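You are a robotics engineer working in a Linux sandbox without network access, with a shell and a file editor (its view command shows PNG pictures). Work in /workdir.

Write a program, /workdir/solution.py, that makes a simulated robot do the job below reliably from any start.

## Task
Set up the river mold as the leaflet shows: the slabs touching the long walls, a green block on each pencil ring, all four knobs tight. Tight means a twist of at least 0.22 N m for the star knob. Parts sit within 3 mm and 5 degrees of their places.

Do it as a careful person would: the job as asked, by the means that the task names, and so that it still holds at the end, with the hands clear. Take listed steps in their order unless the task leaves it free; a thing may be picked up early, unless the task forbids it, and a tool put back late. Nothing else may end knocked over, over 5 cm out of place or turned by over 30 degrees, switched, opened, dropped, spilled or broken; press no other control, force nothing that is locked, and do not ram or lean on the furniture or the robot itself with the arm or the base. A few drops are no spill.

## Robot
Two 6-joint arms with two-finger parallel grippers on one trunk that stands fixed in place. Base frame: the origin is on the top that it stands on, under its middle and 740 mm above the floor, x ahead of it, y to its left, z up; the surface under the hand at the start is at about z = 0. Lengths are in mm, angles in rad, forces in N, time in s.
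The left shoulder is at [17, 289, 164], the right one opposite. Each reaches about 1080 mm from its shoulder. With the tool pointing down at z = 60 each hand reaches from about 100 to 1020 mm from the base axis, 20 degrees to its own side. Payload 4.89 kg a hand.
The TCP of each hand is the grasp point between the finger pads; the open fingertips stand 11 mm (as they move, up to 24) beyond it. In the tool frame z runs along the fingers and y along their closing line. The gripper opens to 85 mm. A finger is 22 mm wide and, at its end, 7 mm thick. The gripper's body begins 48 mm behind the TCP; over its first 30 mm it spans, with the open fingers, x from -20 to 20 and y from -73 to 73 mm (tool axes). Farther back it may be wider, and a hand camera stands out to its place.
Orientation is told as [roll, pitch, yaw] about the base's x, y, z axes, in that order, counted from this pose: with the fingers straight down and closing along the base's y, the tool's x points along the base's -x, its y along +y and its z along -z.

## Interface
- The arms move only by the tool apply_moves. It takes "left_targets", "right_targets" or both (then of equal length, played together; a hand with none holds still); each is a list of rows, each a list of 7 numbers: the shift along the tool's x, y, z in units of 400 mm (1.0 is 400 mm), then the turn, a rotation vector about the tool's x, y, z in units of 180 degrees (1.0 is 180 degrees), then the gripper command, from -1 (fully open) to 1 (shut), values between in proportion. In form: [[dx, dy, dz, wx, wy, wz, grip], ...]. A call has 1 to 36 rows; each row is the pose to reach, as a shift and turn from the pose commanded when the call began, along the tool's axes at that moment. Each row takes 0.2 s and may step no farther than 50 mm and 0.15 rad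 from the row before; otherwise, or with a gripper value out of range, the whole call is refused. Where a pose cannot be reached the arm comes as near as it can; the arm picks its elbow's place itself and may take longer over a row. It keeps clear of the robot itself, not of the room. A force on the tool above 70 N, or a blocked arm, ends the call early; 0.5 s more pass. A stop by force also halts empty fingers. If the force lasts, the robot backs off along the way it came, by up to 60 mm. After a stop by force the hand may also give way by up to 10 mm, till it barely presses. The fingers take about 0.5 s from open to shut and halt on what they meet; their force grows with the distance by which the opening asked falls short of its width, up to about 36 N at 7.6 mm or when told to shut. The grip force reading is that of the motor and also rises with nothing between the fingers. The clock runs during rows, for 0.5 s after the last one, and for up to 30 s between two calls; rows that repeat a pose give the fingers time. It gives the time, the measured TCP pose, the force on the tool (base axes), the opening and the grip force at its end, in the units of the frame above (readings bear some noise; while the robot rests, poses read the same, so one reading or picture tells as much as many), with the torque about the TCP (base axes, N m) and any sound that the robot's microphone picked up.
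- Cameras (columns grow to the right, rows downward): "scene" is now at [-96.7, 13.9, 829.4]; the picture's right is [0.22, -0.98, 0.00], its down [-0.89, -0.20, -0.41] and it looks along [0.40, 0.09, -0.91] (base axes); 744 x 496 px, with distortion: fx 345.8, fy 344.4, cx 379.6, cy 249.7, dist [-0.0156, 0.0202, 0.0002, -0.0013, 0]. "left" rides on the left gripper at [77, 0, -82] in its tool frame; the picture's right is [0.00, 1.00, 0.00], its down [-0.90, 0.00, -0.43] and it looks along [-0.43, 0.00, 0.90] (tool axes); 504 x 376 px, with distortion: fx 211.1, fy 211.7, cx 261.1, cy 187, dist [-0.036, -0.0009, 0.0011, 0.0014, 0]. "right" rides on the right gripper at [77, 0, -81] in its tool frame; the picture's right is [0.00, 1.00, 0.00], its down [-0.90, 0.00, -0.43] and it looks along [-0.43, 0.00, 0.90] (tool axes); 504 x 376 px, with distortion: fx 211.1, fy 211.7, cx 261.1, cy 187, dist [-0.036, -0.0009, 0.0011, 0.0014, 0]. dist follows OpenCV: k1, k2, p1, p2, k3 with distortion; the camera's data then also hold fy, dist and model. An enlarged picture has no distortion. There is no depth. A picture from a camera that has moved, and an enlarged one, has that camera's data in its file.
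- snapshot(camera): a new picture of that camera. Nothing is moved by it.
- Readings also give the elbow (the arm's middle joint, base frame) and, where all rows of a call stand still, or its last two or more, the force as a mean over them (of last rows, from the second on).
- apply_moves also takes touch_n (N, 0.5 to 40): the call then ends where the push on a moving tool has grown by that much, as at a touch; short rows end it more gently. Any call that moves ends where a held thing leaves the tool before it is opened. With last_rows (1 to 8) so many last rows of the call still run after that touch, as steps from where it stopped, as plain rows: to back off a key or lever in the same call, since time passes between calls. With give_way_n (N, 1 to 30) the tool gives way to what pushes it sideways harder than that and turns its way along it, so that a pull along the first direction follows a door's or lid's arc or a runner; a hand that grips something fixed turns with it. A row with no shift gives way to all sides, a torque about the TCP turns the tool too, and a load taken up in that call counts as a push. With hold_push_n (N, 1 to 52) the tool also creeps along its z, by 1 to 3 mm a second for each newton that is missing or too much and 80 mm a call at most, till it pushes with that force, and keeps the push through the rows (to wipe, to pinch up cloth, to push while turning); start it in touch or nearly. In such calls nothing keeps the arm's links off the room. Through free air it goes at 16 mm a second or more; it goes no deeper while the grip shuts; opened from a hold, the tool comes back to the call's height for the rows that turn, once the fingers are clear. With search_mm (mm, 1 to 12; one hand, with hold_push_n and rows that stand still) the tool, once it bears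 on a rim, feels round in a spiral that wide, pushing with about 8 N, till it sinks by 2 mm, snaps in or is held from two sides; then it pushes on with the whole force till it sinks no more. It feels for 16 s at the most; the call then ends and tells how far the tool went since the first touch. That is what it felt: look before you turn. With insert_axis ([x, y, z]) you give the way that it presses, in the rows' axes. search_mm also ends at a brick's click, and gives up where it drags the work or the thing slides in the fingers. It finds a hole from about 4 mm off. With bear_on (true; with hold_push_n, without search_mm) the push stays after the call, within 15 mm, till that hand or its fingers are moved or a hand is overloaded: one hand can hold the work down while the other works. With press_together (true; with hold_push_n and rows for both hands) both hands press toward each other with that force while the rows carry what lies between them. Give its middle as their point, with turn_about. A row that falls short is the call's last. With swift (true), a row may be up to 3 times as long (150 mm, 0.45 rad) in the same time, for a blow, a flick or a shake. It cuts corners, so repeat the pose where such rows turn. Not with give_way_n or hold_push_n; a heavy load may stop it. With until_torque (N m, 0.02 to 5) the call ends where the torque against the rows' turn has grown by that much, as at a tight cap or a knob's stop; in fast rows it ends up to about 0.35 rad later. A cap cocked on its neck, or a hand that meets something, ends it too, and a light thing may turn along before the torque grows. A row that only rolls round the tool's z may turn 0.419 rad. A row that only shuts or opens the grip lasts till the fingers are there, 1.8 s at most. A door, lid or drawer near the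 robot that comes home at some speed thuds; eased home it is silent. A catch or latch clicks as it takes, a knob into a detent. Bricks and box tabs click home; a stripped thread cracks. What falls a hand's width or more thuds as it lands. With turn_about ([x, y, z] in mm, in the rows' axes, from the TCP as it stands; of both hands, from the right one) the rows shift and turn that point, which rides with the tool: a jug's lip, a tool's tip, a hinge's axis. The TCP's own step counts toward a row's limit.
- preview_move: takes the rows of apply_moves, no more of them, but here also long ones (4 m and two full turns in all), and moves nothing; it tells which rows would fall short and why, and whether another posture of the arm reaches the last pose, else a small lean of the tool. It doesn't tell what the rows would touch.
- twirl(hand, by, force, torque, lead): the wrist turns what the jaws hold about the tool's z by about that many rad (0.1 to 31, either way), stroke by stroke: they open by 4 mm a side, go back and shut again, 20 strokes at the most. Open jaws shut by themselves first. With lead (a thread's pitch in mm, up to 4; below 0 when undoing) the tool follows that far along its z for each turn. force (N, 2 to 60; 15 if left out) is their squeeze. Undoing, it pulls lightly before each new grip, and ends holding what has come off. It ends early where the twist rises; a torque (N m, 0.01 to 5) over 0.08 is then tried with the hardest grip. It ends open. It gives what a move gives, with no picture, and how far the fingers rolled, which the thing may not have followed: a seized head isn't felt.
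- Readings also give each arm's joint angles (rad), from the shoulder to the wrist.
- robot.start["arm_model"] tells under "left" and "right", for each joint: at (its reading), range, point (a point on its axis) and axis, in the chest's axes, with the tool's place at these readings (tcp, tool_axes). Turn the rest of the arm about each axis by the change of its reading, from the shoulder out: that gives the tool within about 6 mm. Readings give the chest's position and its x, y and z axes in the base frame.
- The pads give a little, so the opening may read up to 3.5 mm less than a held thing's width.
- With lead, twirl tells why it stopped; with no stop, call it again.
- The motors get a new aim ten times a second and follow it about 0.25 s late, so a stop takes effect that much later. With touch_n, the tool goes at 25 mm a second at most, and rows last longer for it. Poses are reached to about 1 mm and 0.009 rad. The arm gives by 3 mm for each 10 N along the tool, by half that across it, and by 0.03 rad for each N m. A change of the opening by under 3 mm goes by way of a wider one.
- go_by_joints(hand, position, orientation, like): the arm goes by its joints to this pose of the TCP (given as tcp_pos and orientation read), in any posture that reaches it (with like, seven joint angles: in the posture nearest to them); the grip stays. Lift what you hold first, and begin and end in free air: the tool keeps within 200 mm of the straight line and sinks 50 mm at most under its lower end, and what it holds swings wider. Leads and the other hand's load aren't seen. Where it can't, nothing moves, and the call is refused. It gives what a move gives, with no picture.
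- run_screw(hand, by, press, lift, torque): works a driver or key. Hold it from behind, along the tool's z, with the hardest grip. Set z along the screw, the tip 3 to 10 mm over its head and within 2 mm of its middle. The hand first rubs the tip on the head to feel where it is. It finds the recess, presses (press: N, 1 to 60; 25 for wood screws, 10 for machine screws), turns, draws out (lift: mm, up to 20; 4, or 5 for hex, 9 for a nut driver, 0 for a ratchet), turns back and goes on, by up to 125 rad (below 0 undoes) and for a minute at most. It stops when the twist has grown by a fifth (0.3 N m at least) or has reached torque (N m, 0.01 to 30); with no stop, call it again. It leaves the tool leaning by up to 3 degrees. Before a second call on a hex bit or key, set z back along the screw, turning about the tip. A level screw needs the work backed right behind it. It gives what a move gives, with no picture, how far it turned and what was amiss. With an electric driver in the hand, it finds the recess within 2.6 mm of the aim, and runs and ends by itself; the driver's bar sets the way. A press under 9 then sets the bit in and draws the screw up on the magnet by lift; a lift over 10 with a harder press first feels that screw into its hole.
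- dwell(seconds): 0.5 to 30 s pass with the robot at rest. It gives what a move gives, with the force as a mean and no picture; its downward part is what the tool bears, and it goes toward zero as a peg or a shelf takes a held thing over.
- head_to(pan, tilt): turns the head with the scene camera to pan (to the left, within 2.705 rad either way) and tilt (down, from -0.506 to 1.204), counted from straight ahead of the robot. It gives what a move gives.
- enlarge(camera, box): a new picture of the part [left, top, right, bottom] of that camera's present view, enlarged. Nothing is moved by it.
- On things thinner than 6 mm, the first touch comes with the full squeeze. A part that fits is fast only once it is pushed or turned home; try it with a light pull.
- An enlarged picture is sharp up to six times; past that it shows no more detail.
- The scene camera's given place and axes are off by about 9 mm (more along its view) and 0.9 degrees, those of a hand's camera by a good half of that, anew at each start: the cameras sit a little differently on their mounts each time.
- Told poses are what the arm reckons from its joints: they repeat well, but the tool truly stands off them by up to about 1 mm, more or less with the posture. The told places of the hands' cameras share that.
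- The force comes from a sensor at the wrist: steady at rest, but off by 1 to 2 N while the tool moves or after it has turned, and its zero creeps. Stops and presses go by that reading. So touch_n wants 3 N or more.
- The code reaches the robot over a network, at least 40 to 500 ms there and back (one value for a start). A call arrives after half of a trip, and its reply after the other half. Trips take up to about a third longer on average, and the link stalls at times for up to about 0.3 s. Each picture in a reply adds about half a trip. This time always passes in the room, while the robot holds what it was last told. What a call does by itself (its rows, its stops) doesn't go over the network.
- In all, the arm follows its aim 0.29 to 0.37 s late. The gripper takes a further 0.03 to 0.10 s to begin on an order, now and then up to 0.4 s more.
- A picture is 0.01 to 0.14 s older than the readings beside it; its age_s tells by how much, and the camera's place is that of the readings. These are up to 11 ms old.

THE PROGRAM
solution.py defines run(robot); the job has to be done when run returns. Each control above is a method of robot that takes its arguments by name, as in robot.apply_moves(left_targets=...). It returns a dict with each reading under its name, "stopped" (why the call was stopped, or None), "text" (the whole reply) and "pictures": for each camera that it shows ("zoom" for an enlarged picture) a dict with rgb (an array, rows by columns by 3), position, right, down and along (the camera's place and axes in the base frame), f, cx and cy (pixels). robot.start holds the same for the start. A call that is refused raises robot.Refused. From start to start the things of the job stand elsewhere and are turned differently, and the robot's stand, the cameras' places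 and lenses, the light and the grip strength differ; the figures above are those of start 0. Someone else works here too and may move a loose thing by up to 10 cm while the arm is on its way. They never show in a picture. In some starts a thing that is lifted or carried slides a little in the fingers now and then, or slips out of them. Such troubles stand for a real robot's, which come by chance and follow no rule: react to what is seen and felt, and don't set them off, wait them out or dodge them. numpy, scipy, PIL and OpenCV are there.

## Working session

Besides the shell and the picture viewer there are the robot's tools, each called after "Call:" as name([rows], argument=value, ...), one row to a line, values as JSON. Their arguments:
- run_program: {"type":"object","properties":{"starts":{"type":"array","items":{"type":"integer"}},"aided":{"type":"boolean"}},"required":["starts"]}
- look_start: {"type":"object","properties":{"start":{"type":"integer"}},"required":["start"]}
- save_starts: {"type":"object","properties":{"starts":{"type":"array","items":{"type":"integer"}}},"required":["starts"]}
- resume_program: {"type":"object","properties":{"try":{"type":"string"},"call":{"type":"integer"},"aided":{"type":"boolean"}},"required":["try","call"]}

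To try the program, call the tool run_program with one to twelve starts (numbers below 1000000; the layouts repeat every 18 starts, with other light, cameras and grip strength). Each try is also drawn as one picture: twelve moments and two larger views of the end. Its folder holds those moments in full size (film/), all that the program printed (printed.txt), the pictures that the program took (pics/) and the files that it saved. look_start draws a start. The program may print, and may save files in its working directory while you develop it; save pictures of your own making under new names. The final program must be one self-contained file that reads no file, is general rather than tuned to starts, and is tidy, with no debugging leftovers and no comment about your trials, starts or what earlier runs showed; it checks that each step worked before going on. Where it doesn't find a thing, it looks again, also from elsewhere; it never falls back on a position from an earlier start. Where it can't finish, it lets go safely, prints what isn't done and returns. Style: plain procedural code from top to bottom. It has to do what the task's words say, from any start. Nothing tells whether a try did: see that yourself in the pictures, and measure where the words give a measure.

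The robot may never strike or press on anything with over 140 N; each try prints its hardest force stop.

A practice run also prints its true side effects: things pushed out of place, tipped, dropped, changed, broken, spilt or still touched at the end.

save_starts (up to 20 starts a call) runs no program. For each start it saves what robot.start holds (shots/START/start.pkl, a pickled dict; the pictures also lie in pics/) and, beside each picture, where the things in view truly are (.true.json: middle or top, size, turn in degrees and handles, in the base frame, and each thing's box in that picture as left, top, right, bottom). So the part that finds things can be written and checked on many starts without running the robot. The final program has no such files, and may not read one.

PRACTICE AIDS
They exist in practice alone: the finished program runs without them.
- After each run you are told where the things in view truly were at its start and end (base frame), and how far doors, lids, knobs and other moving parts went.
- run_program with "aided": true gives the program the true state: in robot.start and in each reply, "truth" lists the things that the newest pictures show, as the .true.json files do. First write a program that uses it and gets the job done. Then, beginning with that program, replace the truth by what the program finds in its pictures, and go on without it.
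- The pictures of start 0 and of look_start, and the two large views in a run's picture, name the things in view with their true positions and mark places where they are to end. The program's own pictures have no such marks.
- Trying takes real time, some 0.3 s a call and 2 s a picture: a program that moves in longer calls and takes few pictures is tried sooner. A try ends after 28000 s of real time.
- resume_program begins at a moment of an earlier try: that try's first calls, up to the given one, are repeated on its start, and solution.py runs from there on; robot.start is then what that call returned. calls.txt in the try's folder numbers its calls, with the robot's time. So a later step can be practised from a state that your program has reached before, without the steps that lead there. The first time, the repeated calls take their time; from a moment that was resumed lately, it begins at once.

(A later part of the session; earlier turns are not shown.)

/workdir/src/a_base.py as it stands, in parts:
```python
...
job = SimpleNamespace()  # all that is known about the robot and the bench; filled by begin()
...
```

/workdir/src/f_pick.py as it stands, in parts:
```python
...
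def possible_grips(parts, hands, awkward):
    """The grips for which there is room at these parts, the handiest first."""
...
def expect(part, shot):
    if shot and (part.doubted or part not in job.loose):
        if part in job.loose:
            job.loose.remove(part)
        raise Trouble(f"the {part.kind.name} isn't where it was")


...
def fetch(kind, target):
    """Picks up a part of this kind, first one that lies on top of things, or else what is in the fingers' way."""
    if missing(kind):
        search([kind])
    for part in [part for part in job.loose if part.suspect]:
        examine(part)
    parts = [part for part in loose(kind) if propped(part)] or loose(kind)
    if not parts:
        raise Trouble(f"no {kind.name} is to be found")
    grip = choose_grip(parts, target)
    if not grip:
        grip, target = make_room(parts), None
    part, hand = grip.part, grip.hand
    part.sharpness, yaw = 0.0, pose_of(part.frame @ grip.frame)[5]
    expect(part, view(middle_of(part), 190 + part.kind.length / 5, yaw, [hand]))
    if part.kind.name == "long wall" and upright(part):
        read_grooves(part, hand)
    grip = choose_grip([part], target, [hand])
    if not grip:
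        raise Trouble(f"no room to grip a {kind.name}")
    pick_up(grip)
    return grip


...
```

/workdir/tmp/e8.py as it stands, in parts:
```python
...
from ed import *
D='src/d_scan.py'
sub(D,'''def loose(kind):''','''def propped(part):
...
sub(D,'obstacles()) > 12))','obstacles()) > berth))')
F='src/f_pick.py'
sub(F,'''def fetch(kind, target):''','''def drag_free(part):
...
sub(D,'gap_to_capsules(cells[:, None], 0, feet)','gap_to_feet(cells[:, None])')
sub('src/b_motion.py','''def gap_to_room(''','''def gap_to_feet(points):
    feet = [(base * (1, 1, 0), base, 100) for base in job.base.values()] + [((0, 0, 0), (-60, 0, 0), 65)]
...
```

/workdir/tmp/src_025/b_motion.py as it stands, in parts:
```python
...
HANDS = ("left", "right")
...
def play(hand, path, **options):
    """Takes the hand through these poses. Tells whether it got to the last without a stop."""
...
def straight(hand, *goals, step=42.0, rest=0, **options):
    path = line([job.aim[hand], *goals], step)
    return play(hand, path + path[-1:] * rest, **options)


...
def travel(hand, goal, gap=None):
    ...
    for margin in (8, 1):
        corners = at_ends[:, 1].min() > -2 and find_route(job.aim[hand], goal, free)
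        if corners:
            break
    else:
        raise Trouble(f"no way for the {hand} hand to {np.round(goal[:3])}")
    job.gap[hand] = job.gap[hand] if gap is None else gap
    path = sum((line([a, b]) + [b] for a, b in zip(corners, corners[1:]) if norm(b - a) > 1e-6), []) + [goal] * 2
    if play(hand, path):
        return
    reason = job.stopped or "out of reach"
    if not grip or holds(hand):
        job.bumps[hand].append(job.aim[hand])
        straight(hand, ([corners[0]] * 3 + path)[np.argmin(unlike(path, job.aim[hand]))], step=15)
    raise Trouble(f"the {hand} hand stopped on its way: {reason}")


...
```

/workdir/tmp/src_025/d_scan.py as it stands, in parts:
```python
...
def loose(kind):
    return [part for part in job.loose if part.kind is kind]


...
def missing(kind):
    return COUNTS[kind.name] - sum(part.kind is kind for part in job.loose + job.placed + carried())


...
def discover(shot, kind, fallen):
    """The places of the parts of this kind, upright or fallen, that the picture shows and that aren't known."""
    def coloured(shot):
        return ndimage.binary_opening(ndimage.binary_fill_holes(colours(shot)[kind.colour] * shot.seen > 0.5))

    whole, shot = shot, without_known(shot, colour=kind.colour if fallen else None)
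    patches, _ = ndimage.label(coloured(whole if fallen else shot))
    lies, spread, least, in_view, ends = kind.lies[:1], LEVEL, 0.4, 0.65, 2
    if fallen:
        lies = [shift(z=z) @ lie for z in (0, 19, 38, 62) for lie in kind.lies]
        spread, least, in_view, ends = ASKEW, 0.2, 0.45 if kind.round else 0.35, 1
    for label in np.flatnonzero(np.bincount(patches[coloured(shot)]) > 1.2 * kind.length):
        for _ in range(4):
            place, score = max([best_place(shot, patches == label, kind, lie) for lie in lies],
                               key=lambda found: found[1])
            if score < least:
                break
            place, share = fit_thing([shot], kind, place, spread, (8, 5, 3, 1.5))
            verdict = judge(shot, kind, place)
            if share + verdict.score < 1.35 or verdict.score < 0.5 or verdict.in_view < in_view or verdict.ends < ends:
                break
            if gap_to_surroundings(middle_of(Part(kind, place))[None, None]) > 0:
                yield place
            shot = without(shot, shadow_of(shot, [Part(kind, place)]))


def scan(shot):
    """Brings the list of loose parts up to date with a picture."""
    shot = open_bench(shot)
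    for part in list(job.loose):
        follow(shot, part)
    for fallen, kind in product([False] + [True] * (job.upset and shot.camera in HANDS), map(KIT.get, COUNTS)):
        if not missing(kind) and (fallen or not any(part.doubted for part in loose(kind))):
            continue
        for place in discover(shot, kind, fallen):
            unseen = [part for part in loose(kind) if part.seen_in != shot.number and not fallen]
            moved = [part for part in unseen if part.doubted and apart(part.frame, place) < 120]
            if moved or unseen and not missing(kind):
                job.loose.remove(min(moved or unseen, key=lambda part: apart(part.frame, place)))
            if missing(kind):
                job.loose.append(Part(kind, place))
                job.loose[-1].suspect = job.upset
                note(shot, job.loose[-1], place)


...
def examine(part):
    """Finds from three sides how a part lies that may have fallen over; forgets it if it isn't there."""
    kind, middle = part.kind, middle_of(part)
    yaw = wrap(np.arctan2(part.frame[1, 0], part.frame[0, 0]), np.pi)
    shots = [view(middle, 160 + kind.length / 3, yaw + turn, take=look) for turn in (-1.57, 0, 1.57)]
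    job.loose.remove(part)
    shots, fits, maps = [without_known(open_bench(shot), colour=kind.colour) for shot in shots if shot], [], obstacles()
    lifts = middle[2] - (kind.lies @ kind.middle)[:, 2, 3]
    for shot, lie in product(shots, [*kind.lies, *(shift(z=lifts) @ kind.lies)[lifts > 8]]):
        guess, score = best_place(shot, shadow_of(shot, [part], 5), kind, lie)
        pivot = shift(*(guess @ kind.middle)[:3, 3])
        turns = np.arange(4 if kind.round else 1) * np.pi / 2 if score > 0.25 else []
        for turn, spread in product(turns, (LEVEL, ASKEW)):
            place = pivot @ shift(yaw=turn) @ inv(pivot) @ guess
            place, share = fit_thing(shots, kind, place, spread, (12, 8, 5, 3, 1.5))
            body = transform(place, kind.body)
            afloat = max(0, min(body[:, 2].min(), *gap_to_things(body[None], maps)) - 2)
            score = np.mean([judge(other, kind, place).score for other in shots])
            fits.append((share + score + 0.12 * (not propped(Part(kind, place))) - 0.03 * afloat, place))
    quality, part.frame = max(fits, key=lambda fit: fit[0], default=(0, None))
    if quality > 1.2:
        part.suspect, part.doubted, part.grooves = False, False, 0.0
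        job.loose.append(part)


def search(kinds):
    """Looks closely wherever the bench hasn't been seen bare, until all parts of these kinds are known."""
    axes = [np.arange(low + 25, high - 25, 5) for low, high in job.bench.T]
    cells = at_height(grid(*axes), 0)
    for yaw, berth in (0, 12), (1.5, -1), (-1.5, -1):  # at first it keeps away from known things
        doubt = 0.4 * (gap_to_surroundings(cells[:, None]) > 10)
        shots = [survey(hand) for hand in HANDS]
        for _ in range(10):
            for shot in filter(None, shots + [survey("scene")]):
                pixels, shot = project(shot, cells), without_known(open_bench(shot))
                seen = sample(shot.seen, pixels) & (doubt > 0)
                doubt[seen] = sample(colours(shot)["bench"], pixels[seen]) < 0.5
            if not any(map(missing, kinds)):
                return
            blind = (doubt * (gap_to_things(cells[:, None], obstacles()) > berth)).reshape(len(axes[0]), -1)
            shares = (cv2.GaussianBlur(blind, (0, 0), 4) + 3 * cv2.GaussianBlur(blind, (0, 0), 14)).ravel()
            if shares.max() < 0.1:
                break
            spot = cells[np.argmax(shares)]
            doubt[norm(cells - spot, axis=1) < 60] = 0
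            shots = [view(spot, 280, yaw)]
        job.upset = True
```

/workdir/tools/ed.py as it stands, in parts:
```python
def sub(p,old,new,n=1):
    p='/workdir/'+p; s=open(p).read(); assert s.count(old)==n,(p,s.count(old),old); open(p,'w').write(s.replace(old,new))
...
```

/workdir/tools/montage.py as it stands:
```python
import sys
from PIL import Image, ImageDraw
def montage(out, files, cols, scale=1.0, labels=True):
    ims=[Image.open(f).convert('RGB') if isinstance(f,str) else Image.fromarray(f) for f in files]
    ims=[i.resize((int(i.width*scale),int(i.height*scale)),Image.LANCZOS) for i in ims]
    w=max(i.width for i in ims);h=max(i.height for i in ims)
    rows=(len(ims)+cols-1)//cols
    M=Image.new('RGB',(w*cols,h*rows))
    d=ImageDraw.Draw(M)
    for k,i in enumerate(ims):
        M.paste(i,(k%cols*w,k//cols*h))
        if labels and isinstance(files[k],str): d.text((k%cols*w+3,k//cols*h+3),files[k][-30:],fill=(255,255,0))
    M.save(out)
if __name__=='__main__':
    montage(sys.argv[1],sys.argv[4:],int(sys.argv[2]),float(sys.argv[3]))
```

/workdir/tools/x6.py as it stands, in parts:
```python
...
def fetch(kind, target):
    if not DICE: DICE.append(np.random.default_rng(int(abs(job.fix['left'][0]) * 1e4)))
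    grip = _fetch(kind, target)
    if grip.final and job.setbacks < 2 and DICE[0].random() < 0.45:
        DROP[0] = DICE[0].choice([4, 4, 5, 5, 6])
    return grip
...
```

```bash
cd /workdir && cat tools/lab.py && cat tools/ed.py && cat tmp/h8.py tmp/h9.py && cat ev pr py; ls tmp | head -100
```

```text
"""Offline helpers: load a run's log and restore the job state of any picture."""
import os; os.environ['OPENBLAS_NUM_THREADS']='1'
import sys,pickle,time,glob,copy; sys.path.insert(0,'/workdir'); sys.path.insert(0,'/workdir/tools')
import solution as S
from solution import *
from montage import montage
np.set_printoptions(legacy='1.25')
def load(run):
    g=glob.glob(f'/workdir/runs/{run}/log.pkl') or glob.glob(f'/workdir/runs/{run}*/log.pkl')
    f=open(g[0],'rb'); L=pickle.load(f)
    if isinstance(L,list): return L
    L=[L]
    while f.peek(1): L.append(pickle.load(f))
    return L
def _back(x):
    if getattr(x,'part',None) is True:
        p=Part(KIT[x.kind],x.frame); vars(p).update({k:v for k,v in vars(x).items() if k not in('kind','part')}); return p
    if isinstance(x,SimpleNamespace) and hasattr(x,'kind'):
        p=Part(KIT[x.kind.name],x.frame); p.held=getattr(x,'held',None); return p
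    if isinstance(x,SimpleNamespace): return SimpleNamespace(**_back(vars(x)))
    if isinstance(x,list): return [_back(v) for v in x]
    if isinstance(x,dict): return {k:_back(v) for k,v in x.items()}
    return copy.deepcopy(x)
def restore(e):
    vars(job).clear(); vars(job).update(upset=False,chance=np.random.default_rng(0),setbacks=0,misses=0,bumps={h:[] for h in HANDS}); vars(job).update(_back(e['job']))
    if hasattr(job,'load'): job.grip={h:p and SimpleNamespace(part=p,hand=h,frame=inv(p.held),width=opening(h),gap=opening(h)+10) for h,p in job.load.items()}
    s=copy.copy(e['shot']); s.rgb=np.float32(s.rgb); s.mixes={}; s.colours={}; s.number=getattr(s,"number",e["call"]); return s
def show(shot,mask=True):
    im=np.uint8(np.clip(shot.rgb,0,255)).copy()
    if mask: im[~shot.seen]=im[~shot.seen]//4*3+np.uint8([40,0,0])
    return im
def draw(im,shot,kind,place,col=(0,255,0),scale=1):
    for f in kind.edges:
        for p in edge_in_picture(shot,f,inv(camera_frame(shot))@place)[1]:
            if abs(p).max()<3000: cv2.circle(im,tuple(np.int32(np.round((p+.5)*scale-.5))),0,col)
    return im
NAMES={'walnut slab':'slab','long wall':'long wall','short wall':'short wall','clamp bar':'bar','hold-down block':'block','star knob':'knob'}
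def from_truth(t):
    k=KIT[NAMES[t['name']]]
    return Part(k,shift(t['centre'][0],t['centre'][1],t['foot_top_z'][0],yaw=np.radians(t['yaw']+(90 if k.name in('short wall','bar') else 0))))
def truths(e): return [from_truth(t) for t in e['truth'] if t['name'] in NAMES]
def err(p,T):
    c=[t for t in T if t.kind is p.kind]
    if not c: return np.full(3,999.)
    t=min(c,key=lambda t:norm(t.frame[:3,3]-p.frame[:3,3])); d=pose_of(inv(t.frame)@p.frame)
    return np.r_[d[:2],np.degrees(wrap(d[5]+(np.pi/2 if p.kind.name=='knob' else 0),p.kind.period)) if p.kind.period else 0]
def pics(specs,cols=3,scale=.8,mask=True,out='/workdir/tmp/m1.png'):
    """specs: {run: [picture numbers]}; draws the known parts"""
    ims=[]
    for r,ks in specs.items():
        L=load(r)
        for k in ks:
            s=restore(L[k]); im=show(open_bench(s) if mask==2 else s,mask)
            if mask:
                for p in job.loose+job.placed: draw(im,s,p.kind,p.frame,(255,0,255) if p.doubted else (0,255,0))
            cv2.putText(im,f'{r[4:]} #{k}',(5,20),0,.6,(255,255,0),2); ims.append(im)
    montage(out,ims,cols,scale)
def why(hand,poses,gap,maps,load=None,stance=PARK):
    poses, other = np.atleast_2d(poses), stance[OTHER[hand]]
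    links, allowed = arm_links(hand, poses)
    oth=[(a, b, radius + 15) for a, b, radius in arm_links(OTHER[hand], other[None])[0]]+[(*transform(frame(other), [(0, 0, 40), (-20, 0, 80)]), 100)]
    c,r = spheres(links[1:], 7); body=gripper_points(gap)
    if load is not None:
        rim = along_outline(load.kind.outline, 90)[0]
        body = np.vstack([body] + [transform(load.held, at_height(rim, z)) for z in (-SAG, load.kind.height)])
    P=transform(frame(poses),body)
    D=dict(allowed=allowed*200-100,armmast=gap_to_capsules(c,r,MAST)-8,armother=gap_to_capsules(c,r,oth)-8,armroom=gap_to_room(c,r),self=gap_to_capsules(c[:,28:],r[28:],links[:3])-26,armleaf=gap_to_leaflet(c,r)-10,low=(c[:,28:,2]-r[28:]).min(1)-40,
      things=gap_to_things(P,maps),leaf=gap_to_leaflet(P,0)-4,room=gap_to_room(P,0),gmast=gap_to_capsules(P,0,MAST)-5,gother=gap_to_capsules(P,0,oth)-5,gown=gap_to_capsules(P,0,links[:5])-21)
    A=np.array(list(D.values())); return [(list(D)[k],round(float(v),1)) for k,v in zip(A.argmin(0),A.min(0))]
def pp(T):
    p = pose_of(T) if np.ndim(T) == 2 else np.array(T); return np.r_[p[:3], np.degrees(p[3:])]
np.set_printoptions(suppress=True, precision=2, linewidth=200)
def sub(p,old,new,n=1):
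    p='/workdir/'+p; s=open(p).read(); assert s.count(old)==n,(p,s.count(old),old); open(p,'w').write(s.replace(old,new))
def put(p,name,new):
    """replace top-level def by name"""
    import re
    p='/workdir/'+p; s=open(p).read(); a=s.index('def '+name+'('); m=re.search(r'\n\n+(?=\S)|\n*\Z',s[a:]); open(p,'w').write(s[:a]+new.strip('\n')+s[a+m.start():])
from lab import *
from multiprocessing import Pool
import warnings, inspect; warnings.simplefilter('ignore')
cases=pickle.load(open('tmp/knobcases.pkl','rb'))
src=inspect.getsource(S.examine).replace("            fits.append(","            ALL.append((share, score, propped(Part(kind, place)), afloat, place, body[:,2].min(), spread is LEVEL)); fits.append(")
S.ALL=[]; exec(src,vars(S))
def one(i):
    r,ks,E=cases[i]
    shots=[restore(e) for e in E]+[None]*2
    S.view=lambda *a,**kw: shots.pop(0)
    p=[p for p in job.loose if p.suspect][0]; m0=middle_of(p)
    T=[t for e in E for t in e['truth'] if t['name']=='star knob' and norm(t['centre']-m0)<45 and t['centre'][2]<80]
    T=sorted(T,key=lambda t:norm(t['centre']-m0))
    S.ALL.clear(); S.examine(p)
    return i,m0,T[:1],list(S.ALL)
if __name__=='__main__':
    with Pool(2) as P: R=P.map(one,range(16,len(cases)),1)
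    pickle.dump(R,open('tmp/h8.pkl','wb'))
from lab import *
R=pickle.load(open('tmp/h8.pkl','rb')); K=KIT['knob']
def right(f,t):
    pl=f[4]; return abs(np.degrees(np.arccos(np.clip(pl[2,2],-1,1)))-t['tilt'])<20 and norm((pl@K.middle)[:3,3]-t['centre'])<3.5
for w,b in ((1,.12),(.5,.12),(.5,.06),(.25,.08),(0,.08)):
    Q=lambda f:f[0]+w*f[1]+b*(not f[2])-.03*f[3]
    M=[];G=[];q=[];pr=0
    for i,m,T,F in R:
        if not F: continue
        if T:
            a=max([Q(f) for f in F if right(f,T[0])],default=0); c=max([Q(f) for f in F if not right(f,T[0])],default=0); M.append((round(a-c,2),i)); q.append(round(a,2)); pr+=max(F,key=Q)[2]
        else:
            f=max(F,key=Q); G.append((round(Q(f),2),round(f[0],2),round(f[1],2),i,m.round().astype(int).tolist()))
    print(w,b,len(M),sorted(M)[:9],'q',sorted(q)[:10],'propped',pr)
    if (w,b)==(.5,.12): print([g for g in sorted(G) if .8<g[0]<1.3])
#!/bin/sh
# ./ev RUN : short list of events
./pr $1 "^(PICK|Setback|EXAMINE|PUT_DOWN|TIP|INSERT|Stopped|Trace${2:+|$2})|leant" 400 | sed -E 's/ grooves.*//; s/ \[np.float.*//; s/([0-9])\.[0-9]*( |\])/\1\2/g; s/ -0 / 0 /g; s/^(PUT_DOWN [a-z ]*\[[^]]*\]).*/\1/; s/\[ /[/g; s/ \]/]/g' | uniq -c | sed 's/^ *1 //' | cut -c1-150
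#!/bin/sh
# ./pr RUN [pattern] : events of a run's log
for d in /workdir/runs/$1*; do echo "== $d"; grep -E "${2:-^[A-Za-z]|^   \[}" $d/log.txt | grep -v '^left_\|^right_\|^chest\|^head\|^clock' | sed 's/  */ /g; s/; the commanded pose is now the measured one//; s/stopped in row \([0-9]*\) ([a-z]* hand):/r\1/' | cut -c1-${3:-300}; done
#!/bin/sh
cd /workdir && PYTHONPATH=$PYTHONPATH:/workdir/tools exec python "$@"
a1.py
cal.py
col.py
e1.py
e2.py
e3.py
e4.py
e5.py
e6.py
e7.py
e8.py
f1.py
f10.py
f11.py
f2.py
f3.py
f4.py
f5.py
f6.py
f7.py
f8.py
f9.py
g1.py
g2.py
g3.py
g4.py
g5.py
g6.py
g7.py
g8.py
g9.py
h1.py
h2.py
h3.py
h4.py
h5.py
h6.pkl
h6.py
h7.py
h8.pkl
h8.py
h9.py
knobcases.pkl
knobpicks.pkl
l.txt
lay.py
m1.png
m2.png
meas.py
meas2.py
o1
o2
selfc.py
src_013
src_019
src_020
src_023
src_024
src_025
t1.py
t10.py
t2.py
t3.py
t4.py
t5.py
t6.py
t7.py
t8.py
t9.py
tri.py
tri2.py
v1.py
v2.py
v3.py
v4.py
v5.py
v6.py
v7.py
v8.py
v9.py
```

```bash
cd /workdir && ./ev 025 | grep -v '^INSERT\|^PICK' | grep -E '^==|EXAMINE knob (0|1\.[01])|Stopped|stopped on its way|EXAMINE block 0' | cut -c1-130 | head -90
```

```text
== /workdir/runs/025_start64
Setback: the left hand stopped on its way: let go on purpose
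Setback: the left hand stopped on its way: let go on purpose
Setback: the left hand stopped on its way: let go on purpose
Setback: the right hand stopped on its way: let go on purpose
Setback: the right hand stopped on its way: let go on purpose
Setback: the right hand stopped on its way: let go on purpose
Setback: the right hand stopped on its way: let go on purpose
Setback: the right hand stopped on its way: let go on purpose
Setback: the right hand stopped on its way: let go on purpose
Setback: the right hand stopped on its way: let go on purpose
Setback: the right hand stopped on its way: let go on purpose
EXAMINE knob 0 [439 231 18 -66 -90 152]
EXAMINE knob 0 [471 9 18 18 -90 -169]
Setback: the right hand stopped on its way: let go on purpose
EXAMINE knob 0 [286 223 18 1 -90 153]
EXAMINE knob 0 [446 -26 18 -32 90 146]
EXAMINE knob 0 [302 675 56]
EXAMINE knob 0 [-47 472 18]
EXAMINE knob 0 [320 683 40]
EXAMINE knob 0 [304 216 18 -7 -90 -175]
EXAMINE knob 0 [360 206 18 -175 -90 162]
EXAMINE knob 0 [467 180 25 142 87 141]
EXAMINE knob 0 [470 177 18 8 90 -4]
EXAMINE knob 0 [308 206 17 169 -74 -170]
EXAMINE knob 0 [266 13 18 11 -90 -12]
EXAMINE knob 0 [301 235 16 -153 76 119]
Stopped: a knob can't be put in its place
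== /workdir/runs/025_start65
Setback: the left hand stopped on its way: let go on purpose
Setback: the right hand stopped on its way: let go on purpose
Setback: the left hand stopped on its way: let go on purpose
Setback: the left hand stopped on its way: let go on purpose
Setback: the right hand stopped on its way: let go on purpose
Setback: the right hand stopped on its way: let go on purpose
Setback: the right hand stopped on its way: let go on purpose
Setback: the right hand stopped on its way: let go on purpose
Setback: the right hand stopped on its way: let go on purpose
EXAMINE knob 0 [295 201 18 4 90 -29]
EXAMINE knob 0 [442 -430 17]
Setback: the right hand stopped on its way: let go on purpose
EXAMINE knob 0 [105 -341 17]
EXAMINE knob 0 [113 -336 37]
EXAMINE knob 0 [432 11 18 -165 90 -167]
Setback: the left hand stopped on its way: out of reach
== /workdir/runs/025_start66
Setback: the left hand stopped on its way: let go on purpose
Setback: the left hand stopped on its way: let go on purpose
Setback: the right hand stopped on its way: let go on purpose
Setback: the right hand stopped on its way: let go on purpose
Setback: the right hand stopped on its way: let go on purpose
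Setback: the right hand stopped on its way: let go on purpose
Setback: the right hand stopped on its way: let go on purpose
== /workdir/runs/025_start67
Setback: the left hand stopped on its way: let go on purpose
Setback: the left hand stopped on its way: let go on purpose
Setback: the right hand stopped on its way: let go on purpose
Setback: the left hand stopped on its way: let go on purpose
Setback: the left hand stopped on its way: let go on purpose
Setback: the right hand stopped on its way: let go on purpose
Setback: the right hand stopped on its way: let go on purpose
Setback: the right hand stopped on its way: let go on purpose
Setback: the right hand stopped on its way: let go on purpose
Setback: the right hand stopped on its way: let go on purpose
Setback: the right hand stopped on its way: out of reach
EXAMINE knob 0 [468 -51 19 0 -78 -176]
Stopped: a knob can't be put in its place
== /workdir/runs/025_start68
Setback: the left hand stopped on its way: let go on purpose
Setback: the right hand stopped on its way: let go on purpose
Stopped: a short wall can't be put in its place
== /workdir/runs/025_start69
EXAMINE knob 0 [266 330 57]
Setback: the right hand stopped on its way: let go on purpose
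Setback: the right hand stopped on its way: let go on purpose
Setback: the right hand stopped on its way: let go on purpose
Setback: the right hand stopped on its way: let go on purpose
Setback: the right hand stopped on its way: let go on purpose
Stopped: a knob can't be put in its place
== /workdir/runs/025_start70
Setback: the left hand stopped on its way: let go on purpose
Setback: the right hand stopped on its way: let go on purpose
Setback: the right hand stopped on its way: let go on purpose
Setback: the right hand stopped on its way: let go on purpose
Setback: the right hand stopped on its way: let go on purpose
Setback: the right hand stopped on its way: let go on purpose
Setback: the right hand stopped on its way: let go on purpose
EXAMINE knob 0 [395 73 26 -7 87 175]
Setback: the right hand stopped on its way: let go on purpose
Setback: the right hand stopped on its way: let go on purpose
```

```bash
cd /workdir && for r in 65 67; do grep -B7 -A3 'out of reach' runs/025_start$r/log.txt | sed 's/  */ /g' | cut -c1-260; echo; done; grep -c 'out of reach' runs/0[12]*/log.txt | grep -v ':0'
```

```text
Setback: no knob is to be found
 .1138 look#484 left search>search [-0.1 -0. -0. -0. 0. -0.01]
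 .1139 look#485 right search>search [-0.58 -0.52 0.91 0.1 -0.08 -0.05]
 .1140 look#486 scene search>search 
 .1141 t=2681.4 l works>travel [570.6 667.8 200.9 0.2 -0.2 -29.7] F [-1.0, -1.0, 0.7] T [0.11, -0.13, -0.01] w 85.1 
 .1142 t=2683.1 r works>travel [ 478.9 -320.1 301.5 0.1 -0.2 0. ] F [0.2, -0.9, -0.7] T [0.12, 0.02, -0.05] w 84.7 
 .1143 t=2685.8 l works>travel [505.3 566.7 197. 0.2 5. -26.4] F [0.0, -0.8, 0.6] T [0.1, -0.01, -0.05] w 85.1 
Setback: the left hand stopped on its way: out of reach
 .1144 look#487 scene search>search 
 .1145 t=2689.2 l park>travel [400.5 480.1 299. -0.1 -0.1 -0.1] F [0.1, 0.1, -0.3] T [0.0, 0.02, 0.0] w 85.1 
 .1146 t=2692.0 r works>travel [ 390.8 -267.5 100. 0. 0. -33.3] F [0.5, -1.3, -1.8] T [0.11, 0.12, -0.04] w 84.7 

 [732 t=1652.4 r insert>lower [458.3 159.9 110.8 -0.3 25.9 -5.2] F [-3.3, -4.2, 1.3] T [0.02, -0.05, 0.0] w 36.5 stopped in row 4 (right hand): TOUCH
INSERT knob -0.4
 .733 t=1654.6 r let_go>set_gap [458.3 159.8 110.8 -0.3 25.8 -5.1] F [0.1, 0.3, 0.0] T [-0.04, 0.01, 0.01] w 42.0 
 .734 t=1656.9 r set_up>install [459. 162.3 180.8 0.3 25.9 -4.4] F [-0.2, 0.1, -0.3] T [-0.01, 0.0, -0.01] w 42.0 
 .735 t=1662.3 r works>travel [ 339.2 -211. 121. 0.7 -0.3 -15.5] F [-0.6, 0.9, 0.9] T [-0.12, -0.07, 0.04] w 85.3 
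 .736 t=1664.0 r works>travel [ 339.2 -211. 121. 0.7 -0.3 -15.5] F [-0.2, 0.5, 0.9] T [-0.05, 0.0, 0.04] w 85.3 
 .737 t=1666.2 r works>travel [ 359.4 -138. 136.1 -0.2 5.3 -14.3] F [-0.3, 0.1, 0.3] T [-0.01, -0.04, 0.05] w 85.3 
Setback: the right hand stopped on its way: out of reach
PICK knob right [ 326.12 -209.54 19.04 180. 0. -144.82] grip [ -6.52 -6.81 -6.06 -180. -54.43 -128.57] gap 46.2 final False grooves 0.0 loose 2 t 1666.2
 .738 t=1669.8 r pick_up>travel [ 356.5 -217.6 52.4 -0.2 54.6 -16.7] F [0.1, -0.8, -1.6] T [0.09, 0.2, -0.08] w 46.4 
 .739 look#292 right pick_up>pick_up [-0.28 0.34 0.46 -0.26 0.28 -0.49]

runs/010_start15/log.txt:5
runs/018_start28/log.txt:1
runs/018_start31/log.txt:2
runs/019_start14/log.txt:4
runs/024_start54/log.txt:3
runs/024_start62/log.txt:6
runs/025_start65/log.txt:1
runs/025_start67/log.txt:1
runs/025_start71/log.txt:1
```

```bash
cd /workdir && for r in 018_start28 018_start31 019_start14 024_start54 024_start62 025_start71; do echo == $r; grep -B4 'out of reach' runs/$r/log.txt | grep -v 'look#\|^--' | sed 's/  */ /g; s/ T \[[^]]*\]//' | cut -c1-150 | head -16; done
```

```text
== 018_start28
CHECK_HOLD long wall [ 0.11 0.09 -0.33 0.11 0.64]
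 .146 t=302.4 l hand_over>travel [298.9 242.9 299.1 33.1 0. 131.8] F [1.3, -1.6, -0.4] w 45.3 
 .147 t=305.8 l hand_over>travel [262.4 157.9 286.1 45. 0.1 179.8] F [1.5, -1.8, 0.0] w 45.3 
 [149 t=307.3 l set_up>hand_over [262.7 124.6 251.1 45. 0. 179.7] F [1.5, -2.0, 0.0] w 45.3 left hand out of reach, approached as far as the arm can: 
== 018_start31
 .247 t=538.0 r pick_up>pick_up [ 176.1 -174.6 53.9 0. 0.2 3.1] F [0.0, 0.1, -1.4] w 36.1 
TIP knob
 .248 t=542.0 r install>travel [ 426.9 -139.4 120.1 0. 0.2 0. ] F [-0.5, -0.2, -0.8] w 36.1 
 [249 t=546.1 r install>travel [ 426.8 -139.5 82.7 64.9 -0.1 -32.5] F [-0.3, 0.4, 0.0] w 36.1 right hand out of reach, approached as far as the arm ca
INSTALL ? NameError("name 'part' is not defined")
Setback: the right hand stopped on its way: None
 [250 t=548.2 r free_hands>get_clear [ 422.4 -146.1 98.2 64.8 -0.1 -32.5] F [0.7, 0.3, -1.1] w 36.1 right hand out of reach, approached as far as the 
== 019_start14
 .187 t=319.1 l view>travel [ 34.6 568.4 193.2 0. 19.7 56.1] F [1.3, -1.6, -2.0] w 85.2 
 [191 t=321.8 l view>travel [ 69.6 559.8 193.1 0.2 18.4 58.6] F [1.3, -2.1, -2.3] w 85.2 left hand out of reach, approached as far as the arm can: row
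 .192 t=323.3 r view>travel [ 481.1 -319. 300.9 0.2 0.2 0.3] F [0.1, 0.6, -0.1] w 85.2 
Setback: the left hand stopped on its way: out of reach
 [196 t=325.9 l view>travel [ 73.4 560.6 193. 0.2 18.4 58.1] F [1.6, -2.2, -2.4] w 85.2 left hand out of reach, approached as far as the arm can: row 
 .197 t=327.5 r view>travel [ 481.2 -318.6 300.9 0.2 0.2 0.3] F [-0.2, 0.5, 0.1] w 85.2 
Setback: the left hand stopped on its way: out of reach
== 024_start54
 .228 t=461.4 l pick_up>travel [363.3 299.6 58.3 1.6 -0.2 -6.8] F [-5.0, 3.2, 15.1] w 55.2 
 .229 t=463.0 r pick_up>travel [ 479.6 -318.8 300.9 0.2 0.1 0.2] F [-0.2, 0.3, -0.8] w 84.3 
 .230 t=465.6 l pick_up>travel [377.7 299.7 131.4 -1.2 0.8 15. ] F [-3.0, -0.7, -3.8] w 52.8 
 .231 t=467.1 r pick_up>travel [ 479.7 -318.8 300.8 0.2 0.1 0.2] F [-0.9, 0.4, -0.6] w 84.3 
Setback: the left hand stopped on its way: out of reach
 .344 t=739.3 l pick_up>travel [373.7 298.1 61.5 1.3 26. -6.5] F [-4.7, 3.6, 16.5] w 54.9 
 .345 t=740.8 r pick_up>travel [ 479.4 -318.9 300.2 0.2 -0.1 -0.2] F [-0.4, 0.4, -0.1] w 84.3 
 .346 t=743.4 l pick_up>travel [376.7 296.3 99.5 -1.1 14.8 5.3] F [-1.9, -0.2, -3.7] w 52.8 
 .347 t=745.0 r pick_up>travel [ 479.4 -318.7 300.2 0.2 -0.1 -0.2] F [-0.4, 0.4, -0.3] w 84.3 
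Setback: the left hand stopped on its way: out of reach
 .572 t=1309.2 r pick_up>travel [322.4 305.2 57.4 1. 8.1 -6.7] F [4.1, 2.6, 9.6] w 60.9 
 .573 t=1310.8 r pick_up>travel [322.2 305.2 57.4 1. 8.1 -6.7] F [3.7, 3.2, 10.0] w 60.9 
 .574 t=1312.8 r pick_up>travel [356.2 291.4 82.7 -0.8 12.8 -17. ] F [-0.2, 1.4, -0.6] w 59.7 
 .575 t=1314.3 r pick_up>travel [356.1 291.4 82.6 -0.8 12.8 -17. ] F [-0.2, 1.1, -0.8] w 59.7 
Setback: the right hand stopped on its way: out of reach
== 024_start62
Setback: a knob was hemmed in
Setback: a knob was hemmed in
 .569 t=1172.0 l drag_free>travel [267.1 166.6 160. 0. 6.3 42.6] F [0.6, 0.2, -1.1] w 0.0 
 .570 t=1176.2 l drag_free>travel [225.5 253.3 62.3 -0.1 0. -59.9] F [-0.5, 0.2, 0.5] w 0.0 
 [571 t=1178.1 l drag_free>lower [225.3 253.8 43.9 -0.1 0. -59.9] F [-0.5, 0.8, -0.1] w 0.0 left hand out of reach, approached as far as the arm can: 
 .572 t=1179.7 r drag_free>lower [ 480.3 -321. 300.4 -0.1 0.1 -0.2] F [0.9, 1.0, -0.7] w 45.6 
 [573 t=1180.8 l fetch>drag_free [225.2 253.8 43.9 -0.1 0. -59.9] F [-0.3, 0.6, -0.2] w 0.0 left hand out of reach, approached as far as the arm can: 
Setback: a knob was hemmed in
Setback: a knob was hemmed in
Setback: a knob was hemmed in
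 .594 t=1247.7 l drag_free>travel [224.9 253.3 63.3 -0.1 0.2 -29.7] F [0.9, -0.5, -0.4] w 0.0 
 [595 t=1249.8 l drag_free>lower [225.3 253.3 42.8 0. 0.1 -29.7] F [-0.5, 0.1, 0.0] w 0.0 left hand out of reach, approached as far as the arm can: ro
 .596 t=1251.4 r drag_free>lower [ 479.9 -320.6 298.7 0.2 0. 0. ] F [1.0, 0.9, -0.9] w 84.8 
 [597 t=1252.5 l fetch>drag_free [224.9 252. 42.8 0. 0.1 -29.7] F [0.0, 1.5, 3.0] w 0.0 left hand out of reach, approached as far as the arm can: row 
 .616 t=1294.7 l works>travel [220.3 267.6 99.5 -0.2 0.1 112.5] F [1.6, -1.4, -2.7] w 85.2 
EXAMINE knob 1.97 [ 224.25 252.31 9.54 -180. -0. -55.23] [np.float64(1.96), np.float64(1.96), np.float64(1.97), np.float64(1.97), np.float64(1.97), np
== 025_start71
 .633 t=1266.0 r pick_up>travel [ 68.4 -64.6 60.7 0. 34.9 -49. ] F [2.9, 0.7, 2.5] w 40.1 
 .635 t=1267.8 r pick_up>travel [ 68.5 -65.7 57.9 -0.4 34.4 -53.5] F [3.2, 0.7, 2.9] w 40.1 
 [637 t=1269.4 r pick_up>pick_up [ 65.8 -61.8 51.7 0.2 34.1 -53.6] F [0.0, -0.8, 0.6] w 40.1 right hand out of reach, approached as far as the arm can
```

```bash
cd /workdir && grep -B14 -m1 'out of reach' runs/024_start54/log.txt | sed 's/  */ /g; s/ T \[[^]]*\]//' | cut -c1-190; grep -B12 -A8 -m1 'out of reach' runs/025_start71/log.txt | sed 's/  */ /g; s/ T \[[^]]*\]//' | cut -c1-260
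```

```text
 .219 look#104 scene search>search 
 .220 t=439.2 r works>travel [446. 153.1 198.9 -0.1 0.2 -86.1] F [-0.1, 1.2, 0.4] w 84.3 
 .221 look#105 right search>view [ 0.54 -0.72 0.76 -0.06 0.18 -0.21]
 .222 look#106 scene search>search 
 .223 t=446.0 r works>travel [ 450.4 -261.1 198.3 0. 0.1 -86.1] F [0.6, 1.5, 0.3] w 84.3 
 .224 look#107 right search>view [ 0.37 -0.05 -0.11 0.09 0.01 -0.13]
 .225 t=453.5 r park>travel [ 479.7 -318.8 300.9 0.2 0.1 0.2] F [-0.5, 0.5, -0.9] w 84.3 
 .226 t=456.1 l works>travel [384.1 299.4 166. 0.1 0.4 22.9] F [-3.4, -0.2, -4.2] w 84.9 
 .227 look#108 left fetch>view [ 0.36 1.01 -2.92 0.05 0.37 -0.06]
PICK slab left [391.05 302.73 -0.22 -0.02 -0.01 172.82] grip [ 28. 7.86 26.99 0. 0. 180. ] gap 53.3 final True grooves 0.0 loose 11 t 456.1
 .228 t=461.4 l pick_up>travel [363.3 299.6 58.3 1.6 -0.2 -6.8] F [-5.0, 3.2, 15.1] w 55.2 
 .229 t=463.0 r pick_up>travel [ 479.6 -318.8 300.9 0.2 0.1 0.2] F [-0.2, 0.3, -0.8] w 84.3 
 .230 t=465.6 l pick_up>travel [377.7 299.7 131.4 -1.2 0.8 15. ] F [-3.0, -0.7, -3.8] w 52.8 
 .231 t=467.1 r pick_up>travel [ 479.7 -318.8 300.8 0.2 0.1 0.2] F [-0.9, 0.4, -0.6] w 84.3 
Setback: the left hand stopped on its way: out of reach
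 [628 t=1253.5 l insert>lower [425.7 22.7 63.8 0.1 17.1 -2. ] F [0.7, 0.4, 1.1] w 29.6 stopped in row 10 (left hand): TOUCH
INSERT block -1.8
 .629 t=1255.2 l let_go>set_gap [425.7 22.7 63.7 0.1 17.1 -2. ] F [0.2, 0.6, 0.4] w 35.4 
 .630 t=1257.3 l set_up>install [425.5 22.6 133.8 0.1 17.1 -2. ] F [0.8, 0.3, -0.6] w 35.4 
 .631 look#274 left set_up>install [-0.04 -0.16 0.15 -0.06 -0.08 -0.09]
OFF_RING 0.65
PICK block right [ 56.77 -50.65 0. 0. 0. 86.01] grip [ -4.88 -4.83 28.32 -0. 34.38 -135.31] gap 40.0 final True grooves 0.0 loose 7 t 1257.3
 .632 t=1262.0 l park>travel [398.1 479.1 299.9 0.2 0.1 0.2] F [0.3, -0.4, -0.8] w 35.4 
 .633 t=1266.0 r pick_up>travel [ 68.4 -64.6 60.7 0. 34.9 -49. ] F [2.9, 0.7, 2.5] w 40.1 
 .634 look#275 right pick_up>pick_up [-0.42 0.11 2.25 0.05 0.43 0.29]
 .635 t=1267.8 r pick_up>travel [ 68.5 -65.7 57.9 -0.4 34.4 -53.5] F [3.2, 0.7, 2.9] w 40.1 
 .636 look#276 right pick_up>pick_up [-0.35 0.18 -0.67 -0.35 -0.09 -0.3 ]
 [637 t=1269.4 r pick_up>pick_up [ 65.8 -61.8 51.7 0.2 34.1 -53.6] F [0.0, -0.8, 0.6] w 40.1 right hand out of reach, approached as far as the arm can: row 3 (row 3: the arm would meet the robot's body; short by 5.0 mm and 0.0 rad)
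 .638 t=1271.0 r pick_up>pick_up [ 65.9 -61.8 51.7 0.2 34.1 -53.6] F [-0.2, -0.5, -0.1] w 40.1 
Setback: the fingers met something on their way to the block
 .639 t=1274.7 r free_hands>get_clear [ 80.7 -82.4 100.3 0.2 34.1 -53.6] F [0.0, 0.5, -0.3] w 40.1 
EXAMINE block 0 [ 57.37 -50.78 11.97]
Setback: no block is to be found
 .640 look#277 left search>search [-1.58 -0.49 0.53 0.09 0.05 0.13]
 .641 look#278 right search>search [ 0.03 -0.5 -0.09 0.04 -0.06 -0.06]
 .642 look#279 scene search>search 
```

```bash
cd /workdir && cat > tmp/i1.py <<'EOF'
from ed import *
sub('src/b_motion.py','''    if play(hand, path):
        return
    reason''','''    if play(hand, path):
        return
    if not job.stopped and norm((goal - job.aim[hand])[:3]) < 15 and straight(hand, goal, step=5, rest=2, touch_n=8):
        return
    reason''')
sub('src/d_scan.py','''    job.loose.remove(part)
    shots, fits, maps =''','''    part.suspect = False
    if not any(shots) and possible_grips([part], HANDS, True):
        return
    job.loose.remove(part)
    shots, fits, maps =''')
sub('src/d_scan.py','''0.12 * (not propped''','''0.18 * (not propped''')
sub('src/d_scan.py','''        part.suspect, part.doubted, part.grooves = False, False, 0.0
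        job.loose.append(part)
''','''        part.doubted, part.grooves = False, 0.0
        job.loose.append(part)


def examine_suspects():
    for part in [part for part in job.loose if part.suspect]:
        examine(part)
''')
sub('src/d_scan.py','''            if not any(map(missing, kinds)):
                return
''','''            examine_suspects()
            if not any(map(missing, kinds)):
                return
''')
sub('src/f_pick.py','''    if missing(kind):
        search([kind])
    for part in [part for part in job.loose if part.suspect]:
        examine(part)
''','''    examine_suspects()
    if missing(kind):
        search([kind])
''')
sub('src/d_scan.py','''                yield place
''','''                yield place, share + verdict.score
''')
sub('src/d_scan.py','''    """The places of the parts of this kind, upright or fallen, that the picture shows and that aren't known."""''','''    """The places, with scores, of the unknown parts of this kind, upright or fallen, that the picture shows."""''')
sub('src/d_scan.py','''        for place in discover(shot, kind, fallen):''','''        for place, _ in sorted(discover(shot, kind, fallen), key=lambda found: -found[1]):''')
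EOF
./py tmp/i1.py && ./build.sh && sed -i 's/for w,b in ((1,.12),(.5,.12),(.5,.06),(.25,.08),(0,.08))/for w,b in ((1,.12),(1,.18),(1,.25))/' tmp/h9.py && ./py tmp/h9.py; cat tmp/f7.py; cat tmp/h6.py
```

```text
1 0.12 153 [(-1.08, 42), (-0.95, 41), (0.02, 40), (0.08, 61), (0.11, 98), (0.11, 230), (0.13, 100), (0.13, 164), (0.13, 208)] q [0, 0, 1.05, 1.29, 1.34, 1.36, 1.36, 1.37, 1.37, 1.39] propped 15
1 0.18 153 [(-1.14, 42), (-1.01, 41), (0.02, 40), (0.11, 98), (0.13, 100), (0.14, 61), (0.14, 110), (0.16, 104), (0.17, 230)] q [0, 0, 1.11, 1.35, 1.39, 1.4, 1.41, 1.42, 1.42, 1.43] propped 5
1 0.25 153 [(-1.21, 42), (-1.08, 41), (0.02, 40), (0.11, 98), (0.13, 100), (0.14, 104), (0.14, 110), (0.21, 61), (0.21, 233)] q [0, 0, 1.18, 1.42, 1.44, 1.47, 1.48, 1.49, 1.49, 1.5] propped 1
from lab import *
# replay all examine calls
for r in sorted(glob.glob('runs/'+sys.argv[1]+'_*')):
    L=load(r[5:]); k=0
    while k<len(L):
        if 'examine' not in L[k]['by']: k+=1; continue
        ks=[j for j in range(k,min(k+3,len(L))) if 'examine' in L[j]['by']]; k=ks[-1]+1
        shots=[restore(L[j]) for j in ks]+[None]*2
        S.view=lambda *a,**kw: shots.pop(0)
        c=[p for p in job.loose if p.suspect]; s=shots[0]
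        p=min(c,key=lambda p:norm(project(s,[(p.frame@p.kind.middle)[:3,3]])[0]-s.centre))
        t0=time.time(); examine(p)
        if p not in job.loose: print(r[5:],ks,p.kind.name,'lost'); continue
        m=p.frame@p.kind.middle; t=min([t for t in L[ks[0]]['truth'] if NAMES.get(t['name'])==p.kind.name],key=lambda t:norm(t['centre']-m[:3,3]))
        print(r[5:],ks[0],p.kind.name,m[:3,3]-t['centre'],'axis',m[:3,2],t['tilt'],t['yaw'],round(time.time()-t0,1))
from lab import *
from multiprocessing import Pool
import warnings; warnings.simplefilter('ignore')
cases=pickle.load(open('tmp/knobcases.pkl','rb'))
def one(i):
    r,ks,E=cases[i]
    shots=[restore(e) for e in E]+[None]*2
    S.view=lambda *a,**kw: shots.pop(0)
    p=[p for p in job.loose if p.suspect][0]; m0=middle_of(p)
    T=[t for e in E for t in e['truth'] if t['name']=='star knob' and norm(t['centre']-m0)<45 and t['centre'][2]<80]
    T=sorted(T,key=lambda t:norm(t['centre']-m0))
    examine(p); found=p in job.loose
    if not T: return i,'ghost kept' if found else 'ghost ok',r,ks,m0.round()
    t=T[0]
    if not found: return i,'lost',r,ks,m0.round(),t['centre'],t['tilt']
    tilt=np.degrees(np.arccos(np.clip(p.frame[2,2],-1,1))); d=middle_of(p)-t['centre']
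    return i,('tilt wrong' if abs(tilt-t['tilt'])>25 else 'off' if norm(d)>2.6 else 'propped' if propped(p) else 'ok %d'%(round(t['tilt']/90)*90)),r,ks,d.round(1),round(tilt),t['tilt'],(m0-t['centre']).round()
if __name__=='__main__':
    with Pool(2) as P: R=P.map(one,range(len(cases)),1)
    from collections import Counter
    print(Counter(x[1] for x in R)); pickle.dump(R,open('tmp/h6.pkl','wb'))
    n=Counter()
    for x in R:
        n[x[1]]+=1
        if 'ok' not in x[1] and n[x[1]]<10: print(*x)
```

```bash
cd /workdir && cat > tmp/i2.py <<'EOF'
from ed import *
sub('src/d_scan.py','''0.18 * (not propped''','''0.2 * (not propped''')
sub('src/d_scan.py','''if quality > 1.2:''','''if quality > 1.25:''')
EOF
./py tmp/i2.py && sed 's/DICE\[0\].random() < 0.45/DICE[0].random() < {"knob": 0.55, "block": 0.15}.get(kind.name, 0.0)/' tools/x6.py > tools/x7.py && ./build.sh tools/x7.py tools/dev.py && python -c "import solution" && cp -r src tmp/src_026
```

```text
(no output)
```

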